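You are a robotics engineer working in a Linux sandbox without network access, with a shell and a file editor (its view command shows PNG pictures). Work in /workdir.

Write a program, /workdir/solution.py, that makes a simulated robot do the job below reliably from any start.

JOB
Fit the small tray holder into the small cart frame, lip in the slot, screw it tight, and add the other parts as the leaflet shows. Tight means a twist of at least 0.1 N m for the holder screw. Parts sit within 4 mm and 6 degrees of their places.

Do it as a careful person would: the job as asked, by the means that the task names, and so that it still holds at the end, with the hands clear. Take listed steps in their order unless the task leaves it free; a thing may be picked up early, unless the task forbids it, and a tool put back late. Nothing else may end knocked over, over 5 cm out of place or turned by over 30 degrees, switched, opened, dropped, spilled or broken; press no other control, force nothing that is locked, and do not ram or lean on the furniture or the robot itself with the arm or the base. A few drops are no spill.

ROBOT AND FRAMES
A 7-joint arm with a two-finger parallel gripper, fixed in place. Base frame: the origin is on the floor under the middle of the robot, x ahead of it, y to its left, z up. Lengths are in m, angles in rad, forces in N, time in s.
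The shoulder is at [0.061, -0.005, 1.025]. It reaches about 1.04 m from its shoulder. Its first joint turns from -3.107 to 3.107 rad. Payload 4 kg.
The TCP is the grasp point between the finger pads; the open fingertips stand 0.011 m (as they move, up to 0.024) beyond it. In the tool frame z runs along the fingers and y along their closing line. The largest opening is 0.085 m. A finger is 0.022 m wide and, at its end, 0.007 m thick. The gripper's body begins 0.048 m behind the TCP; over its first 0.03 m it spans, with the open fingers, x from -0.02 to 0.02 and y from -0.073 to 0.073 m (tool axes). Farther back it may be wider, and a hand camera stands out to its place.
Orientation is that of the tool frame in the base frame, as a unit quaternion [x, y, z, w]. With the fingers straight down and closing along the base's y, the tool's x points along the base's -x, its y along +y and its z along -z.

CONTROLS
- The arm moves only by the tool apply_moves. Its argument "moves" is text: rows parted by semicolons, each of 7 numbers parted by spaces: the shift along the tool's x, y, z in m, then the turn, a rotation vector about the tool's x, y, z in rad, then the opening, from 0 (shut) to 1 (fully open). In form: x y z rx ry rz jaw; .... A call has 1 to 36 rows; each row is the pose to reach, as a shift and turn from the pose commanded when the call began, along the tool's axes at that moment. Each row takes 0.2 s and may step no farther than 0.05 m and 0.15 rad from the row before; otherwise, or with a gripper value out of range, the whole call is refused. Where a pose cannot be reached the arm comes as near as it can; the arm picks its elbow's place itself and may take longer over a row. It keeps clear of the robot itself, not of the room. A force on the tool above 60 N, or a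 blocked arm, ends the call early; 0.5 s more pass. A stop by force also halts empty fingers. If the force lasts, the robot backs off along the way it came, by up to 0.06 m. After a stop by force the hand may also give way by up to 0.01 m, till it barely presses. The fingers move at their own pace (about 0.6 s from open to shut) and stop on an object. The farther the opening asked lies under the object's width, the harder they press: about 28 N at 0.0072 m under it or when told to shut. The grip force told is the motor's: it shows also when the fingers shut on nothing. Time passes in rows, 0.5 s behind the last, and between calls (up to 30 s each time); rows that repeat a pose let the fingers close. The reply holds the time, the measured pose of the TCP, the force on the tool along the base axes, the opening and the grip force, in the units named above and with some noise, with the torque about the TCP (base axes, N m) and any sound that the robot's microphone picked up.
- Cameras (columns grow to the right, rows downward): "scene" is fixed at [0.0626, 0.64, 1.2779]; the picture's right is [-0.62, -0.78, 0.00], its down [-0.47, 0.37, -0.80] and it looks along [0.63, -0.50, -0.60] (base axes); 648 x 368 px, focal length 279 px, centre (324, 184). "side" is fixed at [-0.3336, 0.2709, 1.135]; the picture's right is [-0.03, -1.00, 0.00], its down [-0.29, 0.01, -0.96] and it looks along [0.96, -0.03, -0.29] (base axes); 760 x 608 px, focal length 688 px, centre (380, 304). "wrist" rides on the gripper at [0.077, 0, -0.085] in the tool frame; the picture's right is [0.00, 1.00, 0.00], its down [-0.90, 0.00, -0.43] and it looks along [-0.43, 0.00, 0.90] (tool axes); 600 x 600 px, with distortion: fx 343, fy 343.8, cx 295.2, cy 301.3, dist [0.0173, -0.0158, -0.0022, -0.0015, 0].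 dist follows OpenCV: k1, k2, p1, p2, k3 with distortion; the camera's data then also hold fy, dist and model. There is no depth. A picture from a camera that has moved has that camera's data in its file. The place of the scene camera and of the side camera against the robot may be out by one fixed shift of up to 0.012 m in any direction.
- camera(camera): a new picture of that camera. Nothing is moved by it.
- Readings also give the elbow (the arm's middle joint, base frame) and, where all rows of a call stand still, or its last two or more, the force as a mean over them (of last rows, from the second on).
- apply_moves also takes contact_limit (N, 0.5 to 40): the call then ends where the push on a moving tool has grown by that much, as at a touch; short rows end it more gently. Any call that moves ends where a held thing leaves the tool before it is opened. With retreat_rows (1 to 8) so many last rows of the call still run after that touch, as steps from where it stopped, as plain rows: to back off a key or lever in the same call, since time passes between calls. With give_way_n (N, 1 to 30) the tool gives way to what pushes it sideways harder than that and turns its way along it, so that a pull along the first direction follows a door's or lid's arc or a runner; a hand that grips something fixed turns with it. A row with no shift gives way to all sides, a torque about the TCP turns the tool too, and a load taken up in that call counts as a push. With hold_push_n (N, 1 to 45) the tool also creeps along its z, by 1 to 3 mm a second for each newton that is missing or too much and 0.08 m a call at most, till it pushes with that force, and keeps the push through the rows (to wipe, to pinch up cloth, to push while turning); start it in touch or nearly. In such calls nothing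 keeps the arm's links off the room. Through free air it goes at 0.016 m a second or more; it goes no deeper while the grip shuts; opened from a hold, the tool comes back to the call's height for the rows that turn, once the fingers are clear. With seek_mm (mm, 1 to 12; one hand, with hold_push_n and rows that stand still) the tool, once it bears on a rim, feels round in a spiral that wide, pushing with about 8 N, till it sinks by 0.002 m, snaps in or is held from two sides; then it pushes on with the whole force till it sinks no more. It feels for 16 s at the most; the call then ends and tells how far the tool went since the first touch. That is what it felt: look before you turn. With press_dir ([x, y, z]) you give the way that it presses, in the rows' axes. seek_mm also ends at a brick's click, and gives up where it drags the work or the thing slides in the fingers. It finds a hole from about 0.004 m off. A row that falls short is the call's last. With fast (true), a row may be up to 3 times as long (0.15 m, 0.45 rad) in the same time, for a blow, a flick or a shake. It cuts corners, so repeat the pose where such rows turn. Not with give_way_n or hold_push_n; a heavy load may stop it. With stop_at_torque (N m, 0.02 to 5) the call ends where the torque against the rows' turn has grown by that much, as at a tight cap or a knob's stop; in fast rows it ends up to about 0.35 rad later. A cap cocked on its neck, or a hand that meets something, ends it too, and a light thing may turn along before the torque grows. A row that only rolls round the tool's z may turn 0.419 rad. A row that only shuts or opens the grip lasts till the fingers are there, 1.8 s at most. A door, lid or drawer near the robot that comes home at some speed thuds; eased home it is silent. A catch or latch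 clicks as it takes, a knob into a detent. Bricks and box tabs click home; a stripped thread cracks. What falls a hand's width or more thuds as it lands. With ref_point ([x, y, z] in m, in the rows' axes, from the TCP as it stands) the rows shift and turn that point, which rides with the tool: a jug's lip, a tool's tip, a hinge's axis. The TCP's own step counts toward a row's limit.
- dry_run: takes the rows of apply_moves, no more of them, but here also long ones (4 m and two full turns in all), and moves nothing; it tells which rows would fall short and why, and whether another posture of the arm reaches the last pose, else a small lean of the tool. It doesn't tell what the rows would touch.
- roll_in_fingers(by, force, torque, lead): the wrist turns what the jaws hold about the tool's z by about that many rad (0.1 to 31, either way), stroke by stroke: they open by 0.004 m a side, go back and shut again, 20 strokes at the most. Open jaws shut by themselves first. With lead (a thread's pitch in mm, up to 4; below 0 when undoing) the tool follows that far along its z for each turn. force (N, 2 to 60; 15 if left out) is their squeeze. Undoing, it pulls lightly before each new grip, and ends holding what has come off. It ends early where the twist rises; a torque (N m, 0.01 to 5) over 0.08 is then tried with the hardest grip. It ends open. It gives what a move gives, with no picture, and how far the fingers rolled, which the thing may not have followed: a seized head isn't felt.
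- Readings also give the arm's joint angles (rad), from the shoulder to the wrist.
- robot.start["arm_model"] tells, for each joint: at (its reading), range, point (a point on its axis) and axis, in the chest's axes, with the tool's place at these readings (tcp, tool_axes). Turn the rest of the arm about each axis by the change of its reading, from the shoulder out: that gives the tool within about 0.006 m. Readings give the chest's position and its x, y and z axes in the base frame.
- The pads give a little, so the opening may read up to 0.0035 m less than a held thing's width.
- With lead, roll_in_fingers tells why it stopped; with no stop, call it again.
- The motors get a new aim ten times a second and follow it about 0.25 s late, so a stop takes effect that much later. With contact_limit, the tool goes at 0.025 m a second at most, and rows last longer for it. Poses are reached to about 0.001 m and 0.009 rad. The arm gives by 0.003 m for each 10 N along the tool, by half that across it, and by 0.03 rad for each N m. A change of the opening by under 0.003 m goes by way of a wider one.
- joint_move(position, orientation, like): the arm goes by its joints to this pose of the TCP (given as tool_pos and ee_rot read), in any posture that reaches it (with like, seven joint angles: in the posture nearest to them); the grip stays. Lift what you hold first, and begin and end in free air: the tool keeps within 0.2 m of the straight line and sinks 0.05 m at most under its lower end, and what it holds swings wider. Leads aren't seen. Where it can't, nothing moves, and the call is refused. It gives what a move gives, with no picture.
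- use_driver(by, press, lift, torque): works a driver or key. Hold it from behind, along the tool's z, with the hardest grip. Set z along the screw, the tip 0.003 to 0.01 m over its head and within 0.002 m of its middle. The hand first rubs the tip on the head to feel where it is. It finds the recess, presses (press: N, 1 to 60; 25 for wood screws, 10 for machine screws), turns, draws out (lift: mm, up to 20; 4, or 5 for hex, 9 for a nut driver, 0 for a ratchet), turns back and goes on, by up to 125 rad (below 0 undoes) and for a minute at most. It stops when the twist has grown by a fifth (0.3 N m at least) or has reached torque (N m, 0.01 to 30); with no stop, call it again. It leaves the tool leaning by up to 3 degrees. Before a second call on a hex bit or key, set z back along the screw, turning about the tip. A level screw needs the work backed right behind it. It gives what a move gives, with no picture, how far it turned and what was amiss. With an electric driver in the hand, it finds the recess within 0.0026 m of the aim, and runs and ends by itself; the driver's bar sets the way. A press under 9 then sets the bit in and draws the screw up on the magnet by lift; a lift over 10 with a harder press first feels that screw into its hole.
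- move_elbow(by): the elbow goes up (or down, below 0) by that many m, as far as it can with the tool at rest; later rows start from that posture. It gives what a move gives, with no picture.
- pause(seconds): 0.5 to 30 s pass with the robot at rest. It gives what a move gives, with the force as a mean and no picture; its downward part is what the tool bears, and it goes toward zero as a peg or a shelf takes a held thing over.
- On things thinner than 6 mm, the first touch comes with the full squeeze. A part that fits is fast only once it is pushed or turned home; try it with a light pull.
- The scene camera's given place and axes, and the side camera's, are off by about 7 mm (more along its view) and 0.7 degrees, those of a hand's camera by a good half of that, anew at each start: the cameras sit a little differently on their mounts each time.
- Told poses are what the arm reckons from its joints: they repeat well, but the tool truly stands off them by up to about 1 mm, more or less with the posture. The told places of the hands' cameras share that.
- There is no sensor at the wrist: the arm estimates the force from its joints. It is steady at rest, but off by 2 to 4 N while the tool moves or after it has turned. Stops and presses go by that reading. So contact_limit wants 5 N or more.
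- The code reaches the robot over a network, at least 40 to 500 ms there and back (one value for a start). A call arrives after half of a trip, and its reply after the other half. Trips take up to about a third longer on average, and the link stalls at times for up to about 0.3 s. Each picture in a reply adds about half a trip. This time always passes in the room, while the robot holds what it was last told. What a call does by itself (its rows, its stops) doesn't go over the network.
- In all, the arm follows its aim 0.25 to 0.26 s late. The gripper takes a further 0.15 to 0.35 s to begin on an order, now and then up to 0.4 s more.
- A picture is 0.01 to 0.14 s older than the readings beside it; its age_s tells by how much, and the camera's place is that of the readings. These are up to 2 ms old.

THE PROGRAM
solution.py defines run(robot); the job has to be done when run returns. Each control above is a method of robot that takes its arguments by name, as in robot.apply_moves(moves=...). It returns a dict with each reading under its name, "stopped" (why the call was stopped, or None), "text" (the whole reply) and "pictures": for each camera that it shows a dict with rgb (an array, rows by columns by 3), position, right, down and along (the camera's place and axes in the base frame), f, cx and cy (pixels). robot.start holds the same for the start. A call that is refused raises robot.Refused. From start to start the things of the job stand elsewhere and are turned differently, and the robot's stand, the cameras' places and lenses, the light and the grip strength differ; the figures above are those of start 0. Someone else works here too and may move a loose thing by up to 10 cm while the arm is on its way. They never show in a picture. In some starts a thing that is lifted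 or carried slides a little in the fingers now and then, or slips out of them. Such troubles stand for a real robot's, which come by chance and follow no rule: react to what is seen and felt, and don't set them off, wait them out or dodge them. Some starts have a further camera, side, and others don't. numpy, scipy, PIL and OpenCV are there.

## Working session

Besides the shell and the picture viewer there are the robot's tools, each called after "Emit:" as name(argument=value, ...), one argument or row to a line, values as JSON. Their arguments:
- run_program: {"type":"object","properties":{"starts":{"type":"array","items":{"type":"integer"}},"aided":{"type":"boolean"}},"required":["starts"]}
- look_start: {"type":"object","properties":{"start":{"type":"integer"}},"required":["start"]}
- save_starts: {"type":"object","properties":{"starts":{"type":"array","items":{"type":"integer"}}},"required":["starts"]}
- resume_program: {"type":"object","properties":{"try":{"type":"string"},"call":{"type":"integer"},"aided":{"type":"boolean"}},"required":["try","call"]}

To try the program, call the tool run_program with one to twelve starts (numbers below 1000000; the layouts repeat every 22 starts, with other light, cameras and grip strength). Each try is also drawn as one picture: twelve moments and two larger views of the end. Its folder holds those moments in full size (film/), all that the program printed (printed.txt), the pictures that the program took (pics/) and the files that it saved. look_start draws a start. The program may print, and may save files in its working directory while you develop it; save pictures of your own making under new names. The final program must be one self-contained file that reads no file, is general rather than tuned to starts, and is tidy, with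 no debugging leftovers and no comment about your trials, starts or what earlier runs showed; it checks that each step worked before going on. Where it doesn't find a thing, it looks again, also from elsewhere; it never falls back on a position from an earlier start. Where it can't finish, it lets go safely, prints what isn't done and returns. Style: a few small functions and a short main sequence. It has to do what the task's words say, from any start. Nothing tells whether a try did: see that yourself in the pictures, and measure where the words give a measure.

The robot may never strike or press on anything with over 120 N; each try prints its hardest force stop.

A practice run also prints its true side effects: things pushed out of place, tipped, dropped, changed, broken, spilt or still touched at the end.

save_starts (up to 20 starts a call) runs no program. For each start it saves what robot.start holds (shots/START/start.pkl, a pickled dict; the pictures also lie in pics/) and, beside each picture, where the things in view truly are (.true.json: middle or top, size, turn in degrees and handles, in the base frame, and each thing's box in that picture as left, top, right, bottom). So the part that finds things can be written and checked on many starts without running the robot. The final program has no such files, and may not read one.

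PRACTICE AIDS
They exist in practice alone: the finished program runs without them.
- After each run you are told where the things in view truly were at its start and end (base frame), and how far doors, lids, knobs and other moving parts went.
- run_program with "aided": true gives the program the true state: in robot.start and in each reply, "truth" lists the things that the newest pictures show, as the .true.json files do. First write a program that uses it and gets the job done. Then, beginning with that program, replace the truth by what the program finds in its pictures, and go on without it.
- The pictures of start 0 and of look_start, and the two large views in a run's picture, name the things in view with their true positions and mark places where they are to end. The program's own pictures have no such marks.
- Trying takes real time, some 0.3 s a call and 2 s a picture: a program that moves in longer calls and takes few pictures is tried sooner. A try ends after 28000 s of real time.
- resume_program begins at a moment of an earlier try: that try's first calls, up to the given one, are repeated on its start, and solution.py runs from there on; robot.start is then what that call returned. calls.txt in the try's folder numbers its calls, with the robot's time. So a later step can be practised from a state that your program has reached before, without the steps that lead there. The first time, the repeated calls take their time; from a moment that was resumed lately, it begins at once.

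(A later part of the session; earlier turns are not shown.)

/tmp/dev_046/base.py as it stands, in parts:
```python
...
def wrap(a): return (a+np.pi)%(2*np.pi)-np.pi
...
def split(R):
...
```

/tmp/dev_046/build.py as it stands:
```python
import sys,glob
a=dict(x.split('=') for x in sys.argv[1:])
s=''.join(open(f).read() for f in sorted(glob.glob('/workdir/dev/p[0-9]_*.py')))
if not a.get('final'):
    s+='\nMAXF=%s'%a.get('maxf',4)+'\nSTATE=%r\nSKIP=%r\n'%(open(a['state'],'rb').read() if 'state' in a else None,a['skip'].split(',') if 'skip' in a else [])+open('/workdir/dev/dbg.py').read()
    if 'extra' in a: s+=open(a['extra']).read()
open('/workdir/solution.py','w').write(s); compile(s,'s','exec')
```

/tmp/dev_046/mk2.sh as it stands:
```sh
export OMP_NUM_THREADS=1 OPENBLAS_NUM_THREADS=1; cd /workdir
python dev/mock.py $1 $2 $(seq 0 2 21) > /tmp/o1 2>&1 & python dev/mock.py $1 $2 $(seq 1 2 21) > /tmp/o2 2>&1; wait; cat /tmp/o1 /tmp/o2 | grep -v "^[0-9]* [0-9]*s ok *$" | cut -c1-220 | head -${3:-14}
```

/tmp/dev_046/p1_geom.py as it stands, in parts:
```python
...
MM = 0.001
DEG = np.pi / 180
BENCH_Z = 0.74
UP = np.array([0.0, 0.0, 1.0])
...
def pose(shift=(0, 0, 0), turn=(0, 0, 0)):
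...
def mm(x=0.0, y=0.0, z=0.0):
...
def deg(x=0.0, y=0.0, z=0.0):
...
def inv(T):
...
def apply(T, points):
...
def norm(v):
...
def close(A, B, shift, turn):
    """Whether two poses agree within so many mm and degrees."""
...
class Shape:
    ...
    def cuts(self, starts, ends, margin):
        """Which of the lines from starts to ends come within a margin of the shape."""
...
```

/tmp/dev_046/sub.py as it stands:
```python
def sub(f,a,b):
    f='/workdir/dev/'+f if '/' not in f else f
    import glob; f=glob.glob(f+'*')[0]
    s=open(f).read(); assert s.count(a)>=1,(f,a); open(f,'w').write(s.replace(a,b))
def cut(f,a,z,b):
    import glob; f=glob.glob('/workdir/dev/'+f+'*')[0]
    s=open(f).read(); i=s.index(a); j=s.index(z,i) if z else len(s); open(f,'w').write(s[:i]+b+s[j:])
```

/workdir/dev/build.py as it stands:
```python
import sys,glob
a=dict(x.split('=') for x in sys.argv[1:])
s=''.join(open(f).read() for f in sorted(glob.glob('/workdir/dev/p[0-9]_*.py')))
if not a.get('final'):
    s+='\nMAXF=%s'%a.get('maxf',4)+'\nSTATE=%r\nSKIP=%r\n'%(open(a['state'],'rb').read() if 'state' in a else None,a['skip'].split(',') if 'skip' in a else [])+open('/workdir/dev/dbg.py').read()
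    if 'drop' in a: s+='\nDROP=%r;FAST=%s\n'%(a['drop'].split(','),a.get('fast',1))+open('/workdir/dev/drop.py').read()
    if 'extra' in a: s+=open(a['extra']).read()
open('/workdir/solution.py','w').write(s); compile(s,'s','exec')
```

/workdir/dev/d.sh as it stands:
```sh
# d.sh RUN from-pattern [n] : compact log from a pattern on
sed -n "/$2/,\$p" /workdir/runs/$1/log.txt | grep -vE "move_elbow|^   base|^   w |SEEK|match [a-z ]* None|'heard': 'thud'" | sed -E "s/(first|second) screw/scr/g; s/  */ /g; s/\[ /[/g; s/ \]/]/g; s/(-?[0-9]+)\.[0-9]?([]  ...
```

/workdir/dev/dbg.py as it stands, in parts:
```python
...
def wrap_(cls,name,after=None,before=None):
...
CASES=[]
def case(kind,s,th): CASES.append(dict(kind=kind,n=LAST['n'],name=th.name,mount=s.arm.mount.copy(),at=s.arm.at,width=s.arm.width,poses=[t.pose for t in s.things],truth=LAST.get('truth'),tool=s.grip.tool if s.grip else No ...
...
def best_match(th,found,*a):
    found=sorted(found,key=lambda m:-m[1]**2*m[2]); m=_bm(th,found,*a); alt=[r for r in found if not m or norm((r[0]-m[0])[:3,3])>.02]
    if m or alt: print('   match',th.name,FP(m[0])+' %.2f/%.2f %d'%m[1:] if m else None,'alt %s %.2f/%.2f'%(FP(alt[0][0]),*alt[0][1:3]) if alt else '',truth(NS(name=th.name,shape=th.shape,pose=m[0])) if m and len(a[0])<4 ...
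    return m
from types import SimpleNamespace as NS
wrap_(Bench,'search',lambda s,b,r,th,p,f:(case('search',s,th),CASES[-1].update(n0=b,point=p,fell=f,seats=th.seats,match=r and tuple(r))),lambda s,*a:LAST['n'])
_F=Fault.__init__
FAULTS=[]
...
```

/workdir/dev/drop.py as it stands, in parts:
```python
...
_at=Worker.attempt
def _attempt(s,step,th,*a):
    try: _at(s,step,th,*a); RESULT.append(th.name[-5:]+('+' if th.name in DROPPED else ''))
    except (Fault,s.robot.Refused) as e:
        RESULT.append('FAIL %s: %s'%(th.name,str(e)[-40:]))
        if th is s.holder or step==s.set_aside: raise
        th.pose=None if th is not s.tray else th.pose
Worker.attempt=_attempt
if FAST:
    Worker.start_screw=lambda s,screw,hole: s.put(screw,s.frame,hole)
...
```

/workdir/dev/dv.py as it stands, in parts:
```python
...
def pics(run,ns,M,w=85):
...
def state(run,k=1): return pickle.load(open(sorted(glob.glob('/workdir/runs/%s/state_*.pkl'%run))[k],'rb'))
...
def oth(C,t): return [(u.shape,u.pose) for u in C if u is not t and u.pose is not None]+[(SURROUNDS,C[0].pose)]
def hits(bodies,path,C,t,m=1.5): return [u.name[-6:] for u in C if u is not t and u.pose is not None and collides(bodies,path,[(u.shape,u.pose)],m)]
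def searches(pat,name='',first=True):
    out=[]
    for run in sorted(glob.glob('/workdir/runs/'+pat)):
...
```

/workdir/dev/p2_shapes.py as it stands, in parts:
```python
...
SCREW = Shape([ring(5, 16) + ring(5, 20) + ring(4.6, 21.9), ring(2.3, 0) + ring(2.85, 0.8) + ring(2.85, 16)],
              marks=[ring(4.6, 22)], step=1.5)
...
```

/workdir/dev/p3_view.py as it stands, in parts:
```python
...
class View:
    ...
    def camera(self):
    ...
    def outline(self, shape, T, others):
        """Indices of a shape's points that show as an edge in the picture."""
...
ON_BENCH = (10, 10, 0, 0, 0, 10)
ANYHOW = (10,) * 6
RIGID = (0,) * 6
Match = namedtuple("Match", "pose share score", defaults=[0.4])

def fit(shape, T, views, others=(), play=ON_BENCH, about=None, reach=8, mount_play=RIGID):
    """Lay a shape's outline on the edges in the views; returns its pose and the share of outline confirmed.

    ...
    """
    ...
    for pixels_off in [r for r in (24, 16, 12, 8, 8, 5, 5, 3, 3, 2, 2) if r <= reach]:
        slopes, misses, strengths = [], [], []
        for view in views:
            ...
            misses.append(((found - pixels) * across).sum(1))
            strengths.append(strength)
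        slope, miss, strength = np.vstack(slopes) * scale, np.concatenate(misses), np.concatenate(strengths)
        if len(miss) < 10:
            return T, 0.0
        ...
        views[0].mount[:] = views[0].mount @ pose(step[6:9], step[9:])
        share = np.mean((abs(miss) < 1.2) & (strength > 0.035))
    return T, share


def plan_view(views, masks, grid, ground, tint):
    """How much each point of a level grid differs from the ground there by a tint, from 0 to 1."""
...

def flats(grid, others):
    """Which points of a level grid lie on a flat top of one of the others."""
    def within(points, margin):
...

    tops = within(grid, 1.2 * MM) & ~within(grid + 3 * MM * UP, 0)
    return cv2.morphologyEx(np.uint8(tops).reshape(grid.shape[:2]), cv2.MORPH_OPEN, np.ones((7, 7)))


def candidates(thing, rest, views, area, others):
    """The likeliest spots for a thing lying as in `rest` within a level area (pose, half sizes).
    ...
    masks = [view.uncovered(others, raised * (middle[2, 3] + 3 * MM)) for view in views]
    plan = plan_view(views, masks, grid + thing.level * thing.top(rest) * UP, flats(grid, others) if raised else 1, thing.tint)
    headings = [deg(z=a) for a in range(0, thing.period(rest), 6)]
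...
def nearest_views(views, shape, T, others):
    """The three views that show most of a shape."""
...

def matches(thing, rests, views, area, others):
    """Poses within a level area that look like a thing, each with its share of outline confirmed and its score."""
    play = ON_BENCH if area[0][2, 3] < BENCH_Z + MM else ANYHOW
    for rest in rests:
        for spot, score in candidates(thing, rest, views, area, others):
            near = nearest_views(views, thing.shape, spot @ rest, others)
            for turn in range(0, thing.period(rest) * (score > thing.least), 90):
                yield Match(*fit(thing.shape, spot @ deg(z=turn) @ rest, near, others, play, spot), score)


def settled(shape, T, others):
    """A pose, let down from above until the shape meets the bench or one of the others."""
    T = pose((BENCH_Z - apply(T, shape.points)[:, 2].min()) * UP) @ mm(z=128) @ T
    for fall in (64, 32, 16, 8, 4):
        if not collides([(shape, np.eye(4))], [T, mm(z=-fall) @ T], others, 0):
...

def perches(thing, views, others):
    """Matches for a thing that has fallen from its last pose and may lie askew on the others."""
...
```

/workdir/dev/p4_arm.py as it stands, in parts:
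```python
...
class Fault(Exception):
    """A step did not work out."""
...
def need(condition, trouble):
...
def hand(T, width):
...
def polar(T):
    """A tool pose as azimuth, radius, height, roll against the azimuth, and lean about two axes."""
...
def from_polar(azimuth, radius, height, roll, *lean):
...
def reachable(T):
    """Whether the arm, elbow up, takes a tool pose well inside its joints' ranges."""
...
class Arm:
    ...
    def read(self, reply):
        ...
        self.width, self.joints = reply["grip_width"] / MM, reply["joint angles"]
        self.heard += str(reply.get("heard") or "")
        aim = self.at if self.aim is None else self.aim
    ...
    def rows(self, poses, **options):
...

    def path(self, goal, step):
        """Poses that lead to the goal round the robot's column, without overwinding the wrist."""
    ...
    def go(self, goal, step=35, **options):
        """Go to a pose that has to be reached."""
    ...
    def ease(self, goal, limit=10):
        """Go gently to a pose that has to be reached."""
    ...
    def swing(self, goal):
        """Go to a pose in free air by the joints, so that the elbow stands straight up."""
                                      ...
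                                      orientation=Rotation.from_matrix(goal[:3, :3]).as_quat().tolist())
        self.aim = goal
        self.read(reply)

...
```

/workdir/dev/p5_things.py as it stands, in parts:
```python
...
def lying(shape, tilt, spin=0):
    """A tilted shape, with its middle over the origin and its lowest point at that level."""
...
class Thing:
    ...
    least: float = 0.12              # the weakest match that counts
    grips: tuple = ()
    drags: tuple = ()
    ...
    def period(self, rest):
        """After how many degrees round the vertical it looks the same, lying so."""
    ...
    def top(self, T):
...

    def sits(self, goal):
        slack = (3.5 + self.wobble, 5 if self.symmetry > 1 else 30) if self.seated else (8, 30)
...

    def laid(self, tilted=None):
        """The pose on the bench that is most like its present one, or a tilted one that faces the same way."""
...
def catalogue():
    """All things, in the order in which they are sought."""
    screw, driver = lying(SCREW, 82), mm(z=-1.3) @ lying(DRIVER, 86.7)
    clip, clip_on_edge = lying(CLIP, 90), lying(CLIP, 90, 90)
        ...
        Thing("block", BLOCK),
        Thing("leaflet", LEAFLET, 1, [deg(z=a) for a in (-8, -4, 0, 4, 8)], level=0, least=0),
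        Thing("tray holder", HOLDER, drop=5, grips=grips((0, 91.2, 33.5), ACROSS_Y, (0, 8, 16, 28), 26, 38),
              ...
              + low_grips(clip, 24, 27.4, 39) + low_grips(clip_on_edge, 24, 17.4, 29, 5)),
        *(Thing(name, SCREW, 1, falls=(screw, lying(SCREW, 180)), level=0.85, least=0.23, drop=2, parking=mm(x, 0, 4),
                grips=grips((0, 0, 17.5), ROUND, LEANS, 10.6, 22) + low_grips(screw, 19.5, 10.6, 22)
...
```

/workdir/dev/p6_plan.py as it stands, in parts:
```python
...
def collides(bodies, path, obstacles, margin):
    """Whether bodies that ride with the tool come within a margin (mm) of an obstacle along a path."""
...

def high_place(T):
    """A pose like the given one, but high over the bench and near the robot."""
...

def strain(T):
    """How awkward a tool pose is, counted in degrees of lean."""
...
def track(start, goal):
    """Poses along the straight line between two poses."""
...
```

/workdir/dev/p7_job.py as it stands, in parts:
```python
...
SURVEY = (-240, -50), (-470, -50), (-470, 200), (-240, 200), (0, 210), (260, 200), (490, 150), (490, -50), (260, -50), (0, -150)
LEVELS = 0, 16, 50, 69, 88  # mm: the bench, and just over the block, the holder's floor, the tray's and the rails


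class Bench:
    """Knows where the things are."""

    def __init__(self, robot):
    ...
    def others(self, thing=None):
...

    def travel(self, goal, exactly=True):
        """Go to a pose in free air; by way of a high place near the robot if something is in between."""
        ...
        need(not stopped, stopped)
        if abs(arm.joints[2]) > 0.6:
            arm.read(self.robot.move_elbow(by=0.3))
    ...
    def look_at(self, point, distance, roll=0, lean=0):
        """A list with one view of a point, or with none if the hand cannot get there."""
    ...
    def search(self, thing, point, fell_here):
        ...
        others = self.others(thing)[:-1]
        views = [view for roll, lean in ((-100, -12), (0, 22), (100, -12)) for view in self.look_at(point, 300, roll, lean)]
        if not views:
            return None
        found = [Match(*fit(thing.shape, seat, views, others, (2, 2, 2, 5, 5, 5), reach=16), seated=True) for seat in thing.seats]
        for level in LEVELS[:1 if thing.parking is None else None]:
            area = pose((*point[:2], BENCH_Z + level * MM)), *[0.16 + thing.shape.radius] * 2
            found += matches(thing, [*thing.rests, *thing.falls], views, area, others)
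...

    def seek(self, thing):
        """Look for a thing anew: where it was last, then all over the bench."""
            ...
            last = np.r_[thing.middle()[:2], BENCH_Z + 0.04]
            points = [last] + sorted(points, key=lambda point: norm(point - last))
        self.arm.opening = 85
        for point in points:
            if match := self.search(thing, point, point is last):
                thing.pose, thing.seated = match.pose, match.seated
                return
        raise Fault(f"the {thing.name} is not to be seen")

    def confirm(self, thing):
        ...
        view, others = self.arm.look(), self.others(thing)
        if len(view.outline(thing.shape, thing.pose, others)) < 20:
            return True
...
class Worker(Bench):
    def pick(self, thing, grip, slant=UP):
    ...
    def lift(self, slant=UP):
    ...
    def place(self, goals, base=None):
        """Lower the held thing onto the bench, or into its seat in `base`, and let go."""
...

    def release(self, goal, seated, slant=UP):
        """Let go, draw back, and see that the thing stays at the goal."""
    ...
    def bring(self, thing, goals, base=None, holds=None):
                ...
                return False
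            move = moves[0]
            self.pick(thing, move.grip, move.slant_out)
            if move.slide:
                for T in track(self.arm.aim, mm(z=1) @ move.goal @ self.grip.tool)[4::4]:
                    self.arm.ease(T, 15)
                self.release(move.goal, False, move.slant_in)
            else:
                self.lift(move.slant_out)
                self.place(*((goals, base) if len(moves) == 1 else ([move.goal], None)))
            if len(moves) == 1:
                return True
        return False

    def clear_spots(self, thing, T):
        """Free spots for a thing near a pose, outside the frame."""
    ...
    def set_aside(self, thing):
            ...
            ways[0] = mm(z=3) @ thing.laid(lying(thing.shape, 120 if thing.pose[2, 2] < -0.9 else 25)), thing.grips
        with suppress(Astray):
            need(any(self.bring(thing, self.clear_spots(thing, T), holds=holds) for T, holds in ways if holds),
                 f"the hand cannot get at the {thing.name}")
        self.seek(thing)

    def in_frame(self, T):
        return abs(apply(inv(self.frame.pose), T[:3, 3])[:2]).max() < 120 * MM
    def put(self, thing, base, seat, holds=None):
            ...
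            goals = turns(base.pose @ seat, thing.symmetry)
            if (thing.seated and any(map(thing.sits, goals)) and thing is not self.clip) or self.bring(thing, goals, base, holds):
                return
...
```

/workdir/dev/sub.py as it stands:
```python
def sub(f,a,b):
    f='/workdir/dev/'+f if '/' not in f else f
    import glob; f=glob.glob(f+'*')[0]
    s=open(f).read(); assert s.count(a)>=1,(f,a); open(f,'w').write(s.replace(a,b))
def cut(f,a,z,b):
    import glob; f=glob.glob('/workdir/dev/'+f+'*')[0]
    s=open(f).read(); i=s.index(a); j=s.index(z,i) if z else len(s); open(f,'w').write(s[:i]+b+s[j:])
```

View /tmp/m.png

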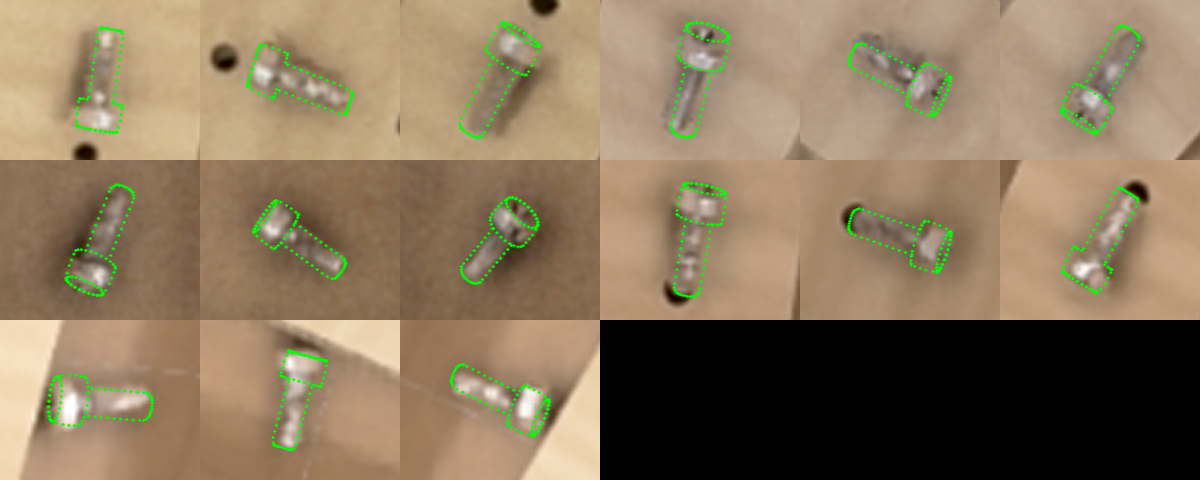

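```bash
cd /workdir; cat > /tmp/e.py <<'E'
exec(open('/workdir/dev/sub.py').read())
cut('p3_','def matches','def settled','''def matches(thing, rests, views, area, others):
    """Poses within a level area that look like a thing."""
    play = ON_BENCH if area[0][2, 3] < BENCH_Z + MM else ANYHOW
    for rest in rests:
        for spot, likeness, score in candidates(thing, rest, views, area, others):
            if thing.blurs(rest):
                yield Match(spot @ rest, likeness, score)
            elif score > thing.least:
                near = nearest_views(views, thing.shape, spot @ rest, others)
                for turn in range(0, thing.period(rest), 90):
                    yield Match(*fit(thing.shape, spot @ deg(z=turn) @ rest, near, others, play, spot), score)


''')
cut('p3_','def perches','','''def scattered(shape, T, count, shift, tilt):
    """Poses ever farther round a given one, by up to about so many mm and degrees."""
    middle, draw = pose(apply(T, shape.middle)), np.random.default_rng(0).normal
    return [mm(*draw(0, shift * k, 2)) @ middle @ deg(*draw(0, tilt * k, 3) * [1, 1, 0.4]) @ inv(middle) @ T
            for k in np.linspace(0, 1, count) ** 0.7]


def askew(shape, guesses, views, others):
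    """Matches at any angle, starting from guessed poses."""
    found = [fit(shape, T, views, others, ANYHOW, reach=24) for T in guesses]
    for T, _ in sorted(found, key=lambda pair: -pair[1])[:8]:
        for _ in range(4):
            T, share = fit(shape, T, views, others, ANYHOW, reach=24)
            yield Match(T, share, 0.3)


def best_match(thing, found, views, others):
    """The best of the matches for a thing, or None if none is good enough."""
    def in_sight(T):
        return any(len(view.outline(thing.shape, T, others)) > 0.3 * len(thing.shape.outline(apply(inv(T), view.camera[:3, 3])))
                   for view in views)

    return max((m for m in found if m.share > thing.clear and m.share * m.score > thing.least and in_sight(m.pose)
                and apply(m.pose, thing.shape.points)[:, 2].min() > BENCH_Z - 4 * MM),
               key=lambda m: m.share ** 2 * m.score, default=None)


def search(thing, point, fell_here, views, others):
    """The best match for a thing round a point: in a seat, on some flat, or askew where it fell."""
    shape, small = thing.shape, thing.parking is not None
    seats = [T for T in thing.seats if norm((T[:3, 3] - point)[:2]) < 0.15][-1:]
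    found = [Match(*fit(shape, T, views, others, (2, 2, 0, 4 * small, 4 * small, 3), reach=12), 0.4) for T in seats]
    for level in LEVELS if small else [0]:
        area = pose((*point[:2], BENCH_Z + level * MM)), 0.16 + shape.radius, 0.16 + shape.radius
        found += matches(thing, [*thing.rests, *thing.falls], views, area, others)
    match = best_match(thing, found, views, others)
    if fell_here and not (match and match.share > 0.78):
        for T in seats:
            found += askew(shape, scattered(shape, T, 40, 6, 22), views, others)
        if not small:
            found += askew(shape, [settled(shape, T, others) for T in scattered(shape, thing.pose, 250, 70, 30)], views, others)
    return best_match(thing, found, views, others)


''')
sub('p3_','"pose share score", defaults=[0.4])','"pose share score")\nLEVELS = 0, 14, 22, 48.5, 67, 85  # mm: the bench, the block, the floors of cup, holder and tray, the rails')
sub('p3_','grid + thing.level * thing.top(rest) * UP','grid + (0.5 if thing.blurs(rest) else thing.level) * thing.top(rest) * UP')
cut('p7_','LEVELS =','\n\nclass Bench','')
cut('p7_','    def search','    def seek','')
cut('p7_','            if match := self.search','        raise Fault(f"the {thing.name} is not to be seen','''            views = [view for roll, lean in ((-100, -12), (0, 22), (100, -12)) for view in self.look_at(point, 300, roll, lean)]
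            if match := views and search(thing, point, point is last, views, self.others(thing)[:-1]):
                thing.pose = match.pose
                thing.seated = any(thing.near(seat, 12, 40) for seat in thing.seats)
                return
''')
cut('p5_','    def sits','    def laid','''    def blurs(self, T):
        """Whether, at a pose, it mirrors its ground so that its outline does not show."""
        return self.shiny and abs(T[2, 2]) < 0.5

    def near(self, goal, shift, turn):
        """Whether it is within so many mm and degrees of a pose, or of one that looks the same."""
        middle = pose(self.shape.middle)
        return any(close(self.pose @ middle, goal @ deg(z=a) @ middle, shift, turn) for a in range(0, 360, self.symmetry))

    def sits(self, goal):
        return self.near(goal, 3.5 + self.wobble, 5 + self.wobble) if self.seated else self.near(goal, 8, 30)

''')
sub('p5_','''    grips: tuple = ()''','''    clear: float = 0.5               # the least share of its outline that has to show
    shiny: bool = False
    grips: tuple = ()''')
sub('p5_','level=0.85, least=0.23, drop=2, parking=mm(x, 0, 4),','level=0.85, least=0.14, clear=0.72, shiny=True,\n                drop=2, parking=mm(x, 0, 4),')
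sub('p5_','lying(SCREW, 82)','lying(SCREW, 80.5)')
sub('p7_','any(map(thing.sits, goals))','thing.sits(goals[0])')
sub('p7_','if len(view.outline(thing.shape, thing.pose, others)) < 20:','if thing.blurs(thing.pose) or len(view.outline(thing.shape, thing.pose, others)) < 20:')
sub('p3_','''            strengths.append(strength)
        slope, miss, strength = np.vstack(slopes) * scale, np.concatenate(misses), np.concatenate(strengths)''','''            strengths.append(strength)
            slack.append(np.maximum(1.2, norm(push) * 0.65 * MM))
        slope, miss, strength = np.vstack(slopes) * scale, np.concatenate(misses), np.concatenate(strengths)''')
sub('p3_','slopes, misses, strengths = [], [], []','slopes, misses, strengths, slack = [], [], [], []')
sub('p3_','(abs(miss) < 1.2)','(abs(miss) < np.concatenate(slack))')
cut('dbg',"wrap_(Bench,'search'","_F=Fault",'''_se=search
def search(th,p,f,V,O):
    r=_se(th,p,f,V,O); case('search',W,th); CASES[-1].update(n0=CAMS[-len(V)]-1,point=p,fell=f,seats=th.seats,match=r and tuple(r)); return r
CAMS=[]
wrap_(Arm,'look',lambda s,b,r:CAMS.append(LAST['n']))
''')
sub('dbg',"' %.2f/%.2f %d'","' %.2f/%.2f'")
E
python /tmp/e.py; cat > dev/ev.py <<'E'
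# ev.py RUNPATTERN [name] [part 0/1]: offline re-run of the first searches
exec(open('/workdir/dev/dv.py').read())
def fp(c,T): U=inv(c.F)@T; return '%s t%d'%((apply(U,c.shape.middle)*1000).round().astype(int),np.arccos(U[2,2].clip(-1,1))/DEG)
L=searches(sys.argv[1],sys.argv[2])
for c in L[int(sys.argv[3])::2]:
    t0=time.time(); m=search(c.thing,c.point,True,c.views(),c.others); d=norm(apply(m.pose,c.shape.middle)-c.p)*1000 if m and c.p is not None else 999
    print(c.tag,c.name[-5:],*(['ok%.0f'%d,'t%d/%d'%(np.arccos(m.pose[2,2].clip(-1,1))/DEG,c.tr['tilt'])] if d<6 else ['MISS',c.tr and ((apply(inv(c.F),c.p)*1000).round().astype(int).tolist(),c.tr['tilt']),m and fp(c,m.pose)]),m and '%.2f/%.2f'%m[1:],'%.0fs'%(time.time()-t0),end='; ' if d<6 else '\n',flush=True)
E
cat > dev/ev.sh <<'E'
export OMP_NUM_THREADS=1 OPENBLAS_NUM_THREADS=1; cd /workdir; python dev/ev.py "$1" "$2" 0 > /tmp/o1 2>&1 & python dev/ev.py "$1" "$2" 1 > /tmp/o2 2>&1; wait; cat /tmp/o1 /tmp/o2 | head -40
E
sh dev/ev.sh '047_*' ''; echo; grep -h "match [a-z]* screw" runs/04[2346]*/log.txt | head -120 | awk '{print $(NF-2)}' | sort | head -12 | tr '\n' ' '
```

```text
47_13@63 screw ok2 t80/80 0.85/0.21 5s; 47_16@62 screw ok2 t80/75 0.83/0.20 4s; 47_17@102 e cup ok1 t0/0 0.98/0.75 1s; 47_17@174 screw ok0 t5/0 0.89/0.40 5s; 47_17@340 nsert MISS ([285, -16, 29], 21) [ 88 -61 112] t87 0.71/0.30 28s
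47_17@433 ainer MISS ([0, -4, 86], 3) [ 0 -3 73] t176 0.96/0.80 6s
47_17@531  clip ok1 t5/0 0.79/0.56 10s; 47_18@105 screw ok1 t80/81 0.91/0.27 5s; 47_19@71 ainer ok3 t3/0 0.80/0.52 5s; 47_19@176 screw ok2 t20/26 0.91/0.30 10s; 47_19@275 river ok2 t2/85 0.70/0.30 40s; 47_2@127 e cup ok1 t0/0 0.95/0.75 1s; 47_2@174 older ok0 t3/4 0.86/0.30 72s; 47_2@267 river ok5 t86/22 0.95/0.42 2s; 47_20@66 ainer ok2 t1/0 0.95/0.53 5s; 47_3@68 screw ok2 t80/80 0.84/0.33 5s; 47_13@70 screw MISS None None None 4s
47_17@77 e cup ok1 t0/0 0.98/0.74 1s; 47_17@145 screw ok0 t4/0 0.84/0.40 5s; 47_17@216 river ok3 t86/173 0.95/0.46 1s; 47_17@402  tray ok2 t0/0 0.77/0.40 58s; 47_17@449 ainer MISS ([0, -6, 86], 1) [ 0 -7 73] t174 0.99/0.77 5s
47_18@66 ainer ok1 t0/0 0.96/0.53 5s; 47_19@50 ainer ok0 t0/0 0.90/0.51 6s; 47_19@110 older ok1 t3/4 0.86/0.30 73s; 47_19@235 river ok5 t86/22 0.91/0.44 2s; 47_2@61 ainer MISS ([-100, 89, 99], 16) [-101   93   88] t164 0.86/0.18 6s
47_2@152 e cup ok0 t0/0 0.94/0.75 1s; 47_2@221 screw ok1 t6/0 0.84/0.40 5s; 47_2@310 river ok5 t30/59 0.75/0.30 39s; 47_20@108 screw ok2 t80/79 0.87/0.23 5s; 
0.59/0.18 0.64/0.38 0.68/0.35 0.76/0.59 0.78/0.44 0.80/0.37 0.81/0.43 0.82/0.42 0.84/0.40 0.84/0.45 0.84/0.47 0.85/0.40 
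```

```bash
cd /workdir; cat > /tmp/e.py <<'E'
exec(open('/workdir/dev/sub.py').read())
sub('p3_','''def flats(grid, others):
    """Which points of a level grid lie on a flat top of one of the others."""''','''def flats(grid, others, overhang):
    """Which points of a level grid lie on a flat top of one of the others, or within so many cells of one."""''')
sub('p3_','return cv2.morphologyEx(np.uint8(tops).reshape(grid.shape[:2]), cv2.MORPH_OPEN, np.ones((7, 7)))','return cv2.dilate(cv2.erode(np.uint8(tops).reshape(grid.shape[:2]), None, iterations=3), None, iterations=3 + overhang)')
sub('p3_','''    plan = plan_view(views, masks, grid + (0.5 if thing.blurs(rest) else thing.level) * thing.top(rest) * UP, flats(grid, others) if raised else 1, thing.tint)''','''    ground = flats(grid, others, 0 if thing.shiny else 15) if raised else 1
    plan = plan_view(views, masks, grid + (0.5 if thing.blurs(rest) else thing.level) * thing.top(rest) * UP, ground, thing.tint)''')
cut('p3_','def best_match','def search','''def possible(thing, T, views, others):
    """Whether a thing may be at a pose: in sight, over the bench, not face down in another, no pan on its edge."""
    points = apply(T, thing.shape.points)
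    low = points[points[:, 2].argmin()]
    core = np.array([low + 4 * MM * UP, apply(T, thing.shape.middle)])
    if low[2] < BENCH_Z - 4 * MM or (thing.drags and T[2, 2] < 0.5):
        return False
    if T[2, 2] < -0.3 and any(shape.cuts(*apply(inv(U), core)[:, None], 0) for shape, U in others):
        return False
    return any(len(view.outline(thing.shape, T, others)) > 0.3 * len(thing.shape.outline(apply(inv(T), view.camera[:3, 3])))
               for view in views)


def best_match(thing, found, views, others):
    """The best of the matches for a thing, or None if none is good enough."""
    good = [m for m in found if m.share > thing.clear and m.share * m.score > thing.least and possible(thing, m.pose, views, others)]
    return max(good, key=lambda m: m.share ** 2 * m.score, default=None)


''')
sub('p3_','np.random.default_rng(0).normal','np.random.normal')
sub('p7_','key=lambda point: norm(point - last))','key=lambda point: norm(point - last)) + [last]')
sub('p4_','''        self.heard +=''','''        self.short = any(key.startswith("out of reach") for key in reply)
        self.heard +=''')
cut('p4_','    def path(','    def go(','''    def path(self, goal, step, start=None):
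        """Poses that lead to the goal round the robot's column, without overwinding the wrist."""
        a, b = polar(self.aim if start is None else start), polar(goal)
        if start is None:
            a[3] = b[3] + wrap(a[3] - b[3]) if abs(wrap(a[3] - b[3])) < 0.15 else self.joints[6] + wrap(a[3] - self.joints[6])
        change = b - a
        shift = norm(change[:3] * [max(a[1], b[1]), 1, 1])
        turn = np.hypot(change[0] + change[3], norm(change[4:]))
        count = int(max(shift / (step * MM), turn / 0.11)) + 1
        return [from_polar(*(a + change * k / count)) for k in range(1, count + 1)]

    def move(self, goal, step=35, **options):
        """Go toward a pose in steps of so many mm; returns why the arm was stopped, if it was."""
        while True:
            poses = self.path(goal, step) + [goal]
            stopped = self.rows(poses[:26], **options)
            if stopped or self.short or len(poses) <= 26:
                return stopped

''')
cut('p6_','def high_place','def strain','''def high_place(T, lean=0.0):
    """A pose like the given one, but high over the bench, near the robot, and with a share of its lean."""
    azimuth, radius, _, roll = polar(T)[:4]
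    return from_polar(azimuth, min(radius, 0.48), BENCH_Z + 0.33, np.clip(roll, -2.6, 2.6), *lean * polar(T)[4:])


''')
cut('p7_','    def travel','        if abs(arm.joints[2])','''    def route(self, goal):
        """The stops on the way to a pose: by high places near the robot if something is in between."""
        arm = self.arm
        bodies = self.bodies() + hand(np.eye(4), arm.opening)[:self.held is None]

        def snags(stops):
            path = [T for start, stop in zip([None] + stops, stops) for T in arm.path(stop, 60, start)]
            hits = collides(bodies, [arm.aim] + path, self.others(self.held), 7)
            return sum(not reachable(T) for T in path) + hits * (3 if stops[1:] else 1000)

        routes = [[goal]] + [[high_place(arm.aim, lean), high_place(goal, lean), goal] for lean in (1, 0.5, 0)]
        return next((stops for stops in routes if not snags(stops)), None) or min(routes, key=snags)

    def travel(self, goal, exactly=True):
        """Go to a pose through free air."""
        arm = self.arm
        for stop in self.route(goal):
            stopped = arm.move(stop, 40)
            if arm.short and not close(arm.at, stop, 20, 10):
                stopped = arm.move(high_place(arm.aim)) or arm.swing(high_place(stop)) or arm.move(stop)
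            need(not stopped, stopped)
''')
sub('p4_','''        self.aim = goal
        self.read(reply)''','''        self.aim = goal
        return self.read(reply)''')
cut('p7_','            move = moves[0]','    def clear_spots','''            move = moves[0]
            self.pick(thing, move.grip, move.slant_out)
            if not move.slide:
                self.lift(move.slant_out)
            if len(moves) == 1:
                self.place(goals, base)
                return True
            with suppress(Astray):
                self.drag(move.goal, move.slant_in) if move.slide else self.place([move.goal])
            self.seek(thing)
        return False

''')
sub('p7_','''            with suppress(Astray):
                self.drag(move.goal, move.slant_in) if move.slide else self.place([move.goal])
''','''            with suppress(Astray):
                if move.slide:
                    self.drag(move.goal, move.slant_in)
                else:
                    self.place([move.goal])
''')
sub('p7_','    def release(','''    def drag(self, goal, slant):
        """Slide the held thing over the bench, and let go."""
        for T in track(self.arm.aim, mm(z=1) @ goal @ self.grip.tool)[4::4]:
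            self.arm.ease(T, 15)
        self.release(goal, False, slant)

    def release(''')
sub('drop',"if th is s.holder or step==s.set_aside: raise","if th is s.holder or th is s.cup or th is s.foil or th is s.tray: raise")
sub('drop',"def _attempt(s,step,th,*a):\n","def _attempt(s,step,th,*a):\n    if th.pose is None: return\n")
sub('drop',"if FAST:","TRIES=3; _if=Worker.in_frame; Worker.in_frame=lambda s,T:T is not None and _if(s,T)\nif FAST:")
E
python /tmp/e.py; sh dev/ev.sh '047_*' 'strainer'; echo; python dev/build.py drop=none maxf=99;  sh dev/mk2.sh
cat > dev/stock.py <<'E'
# offline take_stock on recorded runs
exec(open('/workdir/dev/dv.py').read())
for run in sorted(glob.glob('/workdir/runs/'+sys.argv[1]))[int(sys.argv[2])::2]:
    run=run.split('/')[-1]
    try: st=state(run)
    except Exception: continue
    C=catalogue(); F=st['things'][0]['pose']; V=pics(run,range(0,st['n']+1),st['mount'])[2:17]; C[0].pose=F; C[1].pose=st['things'][1]['pose']; o=''
    for t,d in list(zip(C,st['things']))[2:]:
        area = (F @ mm(0, 300), 0.36, 0.2) if t is C[2] else (F @ mm(0, 80), 0.59, 0.32)
        m=best_match(t,matches(t,t.rests,V,area,oth(C,t)),V,oth(C,t)); t.pose=m and m.pose
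        e=min(norm((t.pose-q['pose'])[:3,3]) for q in ([d] if 'w' not in t.name[-1] else st['things'][-2:]))*1000 if m else 999
        o+=' %s%s'%(m and '%.0f/%.0f'%(m[1]*100,m[2]*100),'!%s %.0f'%(t.name,e) if e>3 else '')
    print(run,o,flush=True)
E
export OMP_NUM_THREADS=1 OPENBLAS_NUM_THREADS=1;  python dev/stock.py '04[67]*' 0 >/tmp/o1 2>&1 & python dev/stock.py '04[67]*' 1; wait; cat /tmp/o1
```

```text
47_17@433 ainer ok2 t1/3 0.92/0.80 6s; 47_18@66 ainer ok1 t0/0 0.96/0.52 5s; 47_19@71 ainer ok3 t3/0 0.80/0.51 5s; 47_20@66 ainer ok2 t1/0 0.95/0.52 5s; 47_17@449 ainer ok1 t5/1 0.93/0.77 6s; 47_19@50 ainer ok0 t0/0 0.90/0.51 7s; 47_2@61 ainer ok1 t14/16 0.88/0.56 6s; 
16 10s ok  ['hit@31', 'hit@32'] 
3 16s ok  ['reach@26'] 
5 15s ok  ['hit@63', 'hit@64'] 
7 25s ok  ['reach@130', 'reach@136'] 
046_start12  88/58 86/45 97/55 99/72 93/57 93/44 93/55 93/47 91/40 84/41
046_start19  80/22 89/44 96/59 99/67 94/59 89/42 84/52 89/54 85/45 82/38
046_start4  93/29 89/46 95/56 92/66 96/56 93/41 92/54 96/52 92/38 93/37
046_start9  52/22 87/47 94/53 100/65 96/55 94/41 94/56 89/56 91/39 86/38
047_start16  84/14 86/49 97/53 99/64 97/55 89/43 98/48 95/48 93/34 80/34
047_start18  66/44 87/42 97/54 98/66 97/55 96/39 88/55 91/48 90/35 86/37
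047_start2  87/17 85/44 96/56 87/61 96/56 91/42 86/57 87/46 88/44 88/37
047_start3  85/20 81/46 97/56 95/65 93/56 95/46 99/53 94/56 86/39 88/37
046_start11  79/31 88/43 98/52 97/64 99/51 93/42 88/54 92/48 86/38 86/35
046_start15  71/41 92/50 96/53 100/66 95/57 96/44 99/57 95/54 91/39 90/39
046_start2  81/17 83/44 95/56 86/61 95/56 94/42 86/56 87/46 88/41 88/36
046_start8  85/36 82/44 98/57 94/63 92/55 89/43 88/55 94/53 90/38 85/37
047_start13  65/33 86/45 97/61 99/65 98/61 94/41 95/55 89/54 98/45 85/41
047_start17  85/39 77/48 96/58 87/69 93/57 94/46 87/52 94/48 90/38 88/34
047_start19  80/22 88/44 96/59 99/67 96/60 88/42 81/52 89/54 88/44 83/39
047_start20  84/14 92/46 98/55 98/67 95/54 98/41 93/55 90/46 93/41 75/39
```

```bash
cd /workdir; python - <<'E'
exec(open('/workdir/dev/sub.py').read())
sub('p5_','level=0, least=0)','level=0, least=0, clear=0.25)')
E
python dev/build.py drop=holder,screw,cup,foil,drip,strainer,clip maxf=999
```

```text
(no output)
```

Emit:
run_program(
  starts=[2,19,13,16,7,18,20,3],
  aided=true,
)

```text
start 2: the program ran to its end; ended at 1323 s after 509 calls; force stops 0; side effects: none; picture: runs/048_start2/film.png
truly, at the start (base frame, m): small tray holder middle [0.331, 0.285, 0.769], turned -41.0 degrees; grease cup middle [0.521, 0.148, 0.755], turned 139.0 degrees; foil insert middle [0.802, -0.247, 0.756], turned -121.0 degrees; small drip tray middle [0.779, -0.035, 0.763], turned -48.0 degrees; drain strainer middle [0.655, 0.148, 0.754], turned 74.0 degrees; holder screw middle [0.506, 0.255, 0.751], turned 135.0 degrees; holder screw middle [0.514, 0.289, 0.751], turned -80.0 degrees; hose clip middle [0.417, 0.392, 0.749], turned 66.0 degrees
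truly, at the end (base frame, m): small tray holder middle [0.589, 0.156, 0.816], turned -45.0 degrees; grease cup middle [0.603, 0.146, 0.805], turned -8.0 degrees; foil insert middle [0.802, -0.247, 0.756], turned -121.0 degrees; small drip tray middle [0.779, -0.035, 0.763], turned -48.0 degrees; drain strainer middle [0.516, 0.375, 0.761], turned 113.0 degrees; holder screw middle [0.562, 0.046, 0.826], turned 110.0 degrees; holder screw middle [0.526, 0.291, 0.744], turned -80.0 degrees; hose clip middle [0.417, 0.392, 0.749], turned 66.0 degrees; cross screwdriver middle [0.67, 0.083, 0.829], turned -125.0 degrees; grease catcher leaflet middle [0.742, 0.421, 0.873], turned -45.0 degrees
END calls 509 ['ainer+', 'e cup+', 'older+', 'FAIL first screw: e commanded pose is now the measured one', 'screw+', 'river+', 'FAIL screwdriver: the screwdriver cannot be put back', 'FAIL grease cup: the grease cup is not to be seen']

start 19: the program ran to its end; ended at 1727 s after 681 calls; force stops 0; side effects: none; picture: runs/048_start19/film.png
truly, at the start (base frame, m): small tray holder middle [0.496, -0.002, 0.769], turned -88.0 degrees; grease cup middle [0.506, -0.491, 0.755], turned 138.0 degrees; foil insert middle [0.446, -0.701, 0.756], turned 54.0 degrees; small drip tray middle [0.719, -0.601, 0.763], turned -116.0 degrees; drain strainer middle [0.595, -0.236, 0.754], turned 122.0 degrees; holder screw middle [0.63, 0.032, 0.751], turned 68.0 degrees; holder screw middle [0.741, 0.052, 0.751], turned -90.0 degrees; hose clip middle [0.743, 0.093, 0.749], turned 177.0 degrees; cross screwdriver middle [0.629, 0.188, 0.755], turned -1.0 degrees
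truly, at the end (base frame, m): small tray holder middle [0.577, -0.258, 0.816], turned -90.0 degrees; grease cup middle [0.58, -0.258, 0.776], turned 91.0 degrees; foil insert middle [0.58, -0.259, 0.779], turned 90.0 degrees; small drip tray middle [0.58, -0.259, 0.83], turned -90.0 degrees; drain strainer middle [0.58, -0.259, 0.816], turned 122.0 degrees; holder screw middle [0.482, -0.185, 0.831], turned -29.0 degrees; holder screw middle [0.728, 0.002, 0.744], turned -155.0 degrees; hose clip middle [0.579, -0.362, 0.834], turned 90.0 degrees
END calls 681 ['ainer+', 'older', 'FAIL first screw: the first screw is not to be seen', 'FAIL second screw: ething is in the way to the second screw', 'river+', 'FAIL screwdriver: the screwdriver cannot be put back', 'e cup+', 'nsert+', ' tray+', 'ainer+', ' clip+']

start 13: the program ran to its end; ended at 1050 s after 432 calls; force stops 0; side effects: none; picture: runs/048_start13/film.png
truly, at the start (base frame, m): small tray holder middle [0.429, 0.17, 0.769], turned -99.0 degrees; grease cup middle [0.39, -0.352, 0.755], turned 111.0 degrees; foil insert middle [0.388, -0.53, 0.756], turned 151.0 degrees; small drip tray middle [0.628, -0.449, 0.763], turned 37.0 degrees; drain strainer middle [0.696, 0.019, 0.754], turned 121.0 degrees; holder screw middle [0.499, -0.063, 0.751], turned -177.0 degrees; holder screw middle [0.572, 0.08, 0.751], turned 92.0 degrees; hose clip middle [0.683, 0.283, 0.757], turned 109.0 degrees; cross screwdriver middle [0.467, 0.324, 0.755], turned -10.0 degrees
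truly, at the end (base frame, m): small tray holder middle [0.526, -0.106, 0.816], turned -90.0 degrees; grease cup middle [0.528, -0.105, 0.776], turned 90.0 degrees; foil insert middle [0.546, -0.258, 0.782], turned 90.0 degrees; small drip tray middle [0.628, -0.449, 0.763], turned 37.0 degrees; drain strainer middle [0.696, 0.019, 0.754], turned 121.0 degrees; holder screw middle [0.43, -0.048, 0.826], turned -139.0 degrees; holder screw middle [0.43, -0.164, 0.826], turned 71.0 degrees; hose clip middle [0.683, 0.283, 0.757], turned 109.0 degrees; grease catcher leaflet middle [0.854, -0.17, 0.873], turned -90.0 degrees
END calls 432 ['screw+', 'older+', 'screw+', 'screw+', 'river+', 'river+', 'e cup+', 'FAIL foil insert: the foil insert is not to be seen']

start 16: the program ran to its end; ended at 882 s after 323 calls; force stops 0; side effects: gc driver on the floor; picture: runs/048_start16/film.png
truly, at the start (base frame, m): small tray holder middle [0.723, -0.038, 0.769], turned -135.0 degrees; grease cup middle [0.292, -0.415, 0.755], turned 17.0 degrees; foil insert middle [0.177, -0.538, 0.756], turned -135.0 degrees; small drip tray middle [0.47, -0.576, 0.763], turned -60.0 degrees; drain strainer middle [0.53, -0.117, 0.754], turned -43.0 degrees; holder screw middle [0.669, -0.281, 0.751], turned 158.0 degrees; hose clip middle [0.704, -0.209, 0.757], turned -113.0 degrees
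truly, at the end (base frame, m): small tray holder middle [0.58, -0.305, 0.816], turned -135.0 degrees; grease cup middle [0.582, -0.308, 0.776], turned 45.0 degrees; foil insert middle [0.482, -0.412, 0.796], turned -25.0 degrees; small drip tray middle [0.47, -0.576, 0.763], turned -60.0 degrees; drain strainer middle [0.53, -0.117, 0.754], turned -43.0 degrees; holder screw middle [0.903, -0.147, 0.758], turned -139.0 degrees; hose clip middle [0.704, -0.209, 0.757], turned -113.0 degrees
END calls 323 ['FAIL second screw: the hand cannot get at the second screw', 'older+', 'FAIL first screw: the hand cannot get at the first screw', 'FAIL screwdriver: the screwdriver is not to be seen', 'e cup+', 'FAIL foil insert: the hand cannot get at the foil insert']

start 7: the program ran to its end; ended at 1329 s after 577 calls; force stops 0; side effects: none; picture: runs/048_start7/film.png
truly, at the start (base frame, m): small tray holder middle [0.337, -0.144, 0.769], turned -87.0 degrees; grease cup middle [0.303, -0.65, 0.755], turned 65.0 degrees; foil insert middle [0.304, -0.828, 0.756], turned 102.0 degrees; small drip tray middle [0.532, -0.684, 0.763], turned 55.0 degrees; drain strainer middle [0.393, -0.465, 0.754], turned 7.0 degrees; holder screw middle [0.513, -0.405, 0.751], turned 123.0 degrees; holder screw middle [0.604, 0.032, 0.751], turned -74.0 degrees; hose clip middle [0.358, -0.361, 0.757], turned -158.0 degrees
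truly, at the end (base frame, m): small tray holder middle [0.424, -0.406, 0.816], turned -90.0 degrees; grease cup middle [0.427, -0.408, 0.776], turned 90.0 degrees; foil insert middle [0.427, -0.407, 0.779], turned 90.0 degrees; small drip tray middle [0.428, -0.406, 0.83], turned -90.0 degrees; drain strainer middle [0.428, -0.406, 0.816], turned 70.0 degrees; holder screw middle [0.33, -0.464, 0.826], turned 50.0 degrees; holder screw middle [0.367, -0.432, 0.744], turned 120.0 degrees; hose clip middle [0.429, -0.512, 0.834], turned 90.0 degrees
END calls 577 ['screw+', 'ainer+', ' clip+', 'older+', 'FAIL first screw: the hand cannot get at the first screw', 'screw+', 'river+', 'river+', 'e cup+', 'nsert+', ' tray+', 'ainer+', ' clip+']

start 18: the program ran to its end; ended at 850 s after 323 calls; force stops 0; side effects: none; picture: runs/048_start18/film.png
truly, at the start (base frame, m): small tray holder middle [0.374, 0.126, 0.769], turned -92.0 degrees; grease cup middle [0.42, -0.349, 0.755], turned 50.0 degrees; foil insert middle [0.342, -0.561, 0.756], turned -19.0 degrees; small drip tray middle [0.593, -0.429, 0.763], turned 1.0 degrees; drain strainer middle [0.527, -0.171, 0.754], turned -127.0 degrees; holder screw middle [0.509, -0.077, 0.751], turned -101.0 degrees; holder screw middle [0.512, 0.162, 0.751], turned 15.0 degrees; hose clip middle [0.398, -0.014, 0.757], turned -146.0 degrees
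truly, at the end (base frame, m): small tray holder middle [0.505, -0.163, 0.785], turned -90.0 degrees; grease cup middle [0.42, -0.349, 0.755], turned 50.0 degrees; foil insert middle [0.342, -0.561, 0.756], turned -19.0 degrees; small drip tray middle [0.593, -0.429, 0.763], turned 1.0 degrees; drain strainer middle [0.311, -0.154, 0.753], turned -60.0 degrees; holder screw middle [0.579, 0.191, 0.755], turned -87.0 degrees; holder screw middle [0.512, 0.162, 0.751], turned 15.0 degrees; hose clip middle [0.398, -0.014, 0.757], turned -146.0 degrees; grease catcher leaflet middle [0.788, -0.115, 0.873], turned -90.0 degrees
END calls 323 ['ainer+', 'screw+', 'FAIL tray holder: the tray holder is not to be seen']

start 20: the program ran to its end; ended at 1298 s after 532 calls; force stops 0; side effects: none; picture: runs/048_start20/film.png
truly, at the start (base frame, m): small tray holder middle [0.271, 0.383, 0.769], turned -45.0 degrees; grease cup middle [0.412, 0.107, 0.755], turned -117.0 degrees; foil insert middle [0.753, -0.137, 0.756], turned -151.0 degrees; small drip tray middle [0.724, 0.091, 0.763], turned 55.0 degrees; drain strainer middle [0.579, 0.232, 0.754], turned 56.0 degrees; holder screw middle [0.602, 0.376, 0.751], turned -148.0 degrees; holder screw middle [0.571, 0.165, 0.751], turned -9.0 degrees; hose clip middle [0.282, 0.163, 0.757], turned -39.0 degrees
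truly, at the end (base frame, m): small tray holder middle [0.518, 0.226, 0.816], turned -45.0 degrees; grease cup middle [0.522, 0.23, 0.776], turned -45.0 degrees; foil insert middle [0.522, 0.228, 0.779], turned 136.0 degrees; small drip tray middle [0.521, 0.229, 0.83], turned -45.0 degrees; drain strainer middle [0.521, 0.229, 0.816], turned 57.0 degrees; holder screw middle [0.409, 0.199, 0.826], turned -154.0 degrees; holder screw middle [0.491, 0.117, 0.826], turned -9.0 degrees; hose clip middle [0.595, 0.153, 0.834], turned -45.0 degrees
END calls 532 ['ainer+', 'screw+', 'older+', 'screw+', 'screw+', 'river+', 'river+', 'e cup+', 'nsert+', ' tray+', 'ainer+', ' clip+']

start 3: the program ran to its end; ended at 1781 s after 657 calls; force stops 0; side effects: none; picture: runs/048_start3/film.png
truly, at the start (base frame, m): small tray holder middle [0.48, -0.155, 0.769], turned -130.0 degrees; grease cup middle [0.086, -0.446, 0.755], turned 150.0 degrees; foil insert middle [-0.016, -0.617, 0.756], turned 131.0 degrees; small drip tray middle [0.224, -0.612, 0.763], turned 139.0 degrees; drain strainer middle [0.224, -0.287, 0.754], turned 119.0 degrees; holder screw middle [0.418, -0.379, 0.751], turned 159.0 degrees; holder screw middle [0.804, -0.347, 0.751], turned 142.0 degrees; hose clip middle [0.326, -0.354, 0.757], turned 76.0 degrees
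truly, at the end (base frame, m): small tray holder middle [0.333, -0.412, 0.816], turned -135.0 degrees; grease cup middle [0.333, -0.414, 0.776], turned 45.0 degrees; foil insert middle [0.335, -0.415, 0.776], turned 45.0 degrees; small drip tray middle [0.335, -0.415, 0.83], turned -135.0 degrees; drain strainer middle [0.336, -0.414, 0.816], turned 136.0 degrees; holder screw middle [0.223, -0.385, 0.826], turned 88.0 degrees; holder screw middle [0.305, -0.303, 0.826], turned 8.0 degrees; hose clip middle [0.259, -0.489, 0.834], turned -134.0 degrees; grease catcher leaflet middle [0.561, -0.602, 0.873], turned -128.0 degrees
END calls 657 ['screw+', ' clip+', 'older', 'screw+', 'screw+', 'river+', 'river+', 'e cup+', 'nsert+', ' tray+', 'ainer+', ' clip+']
```

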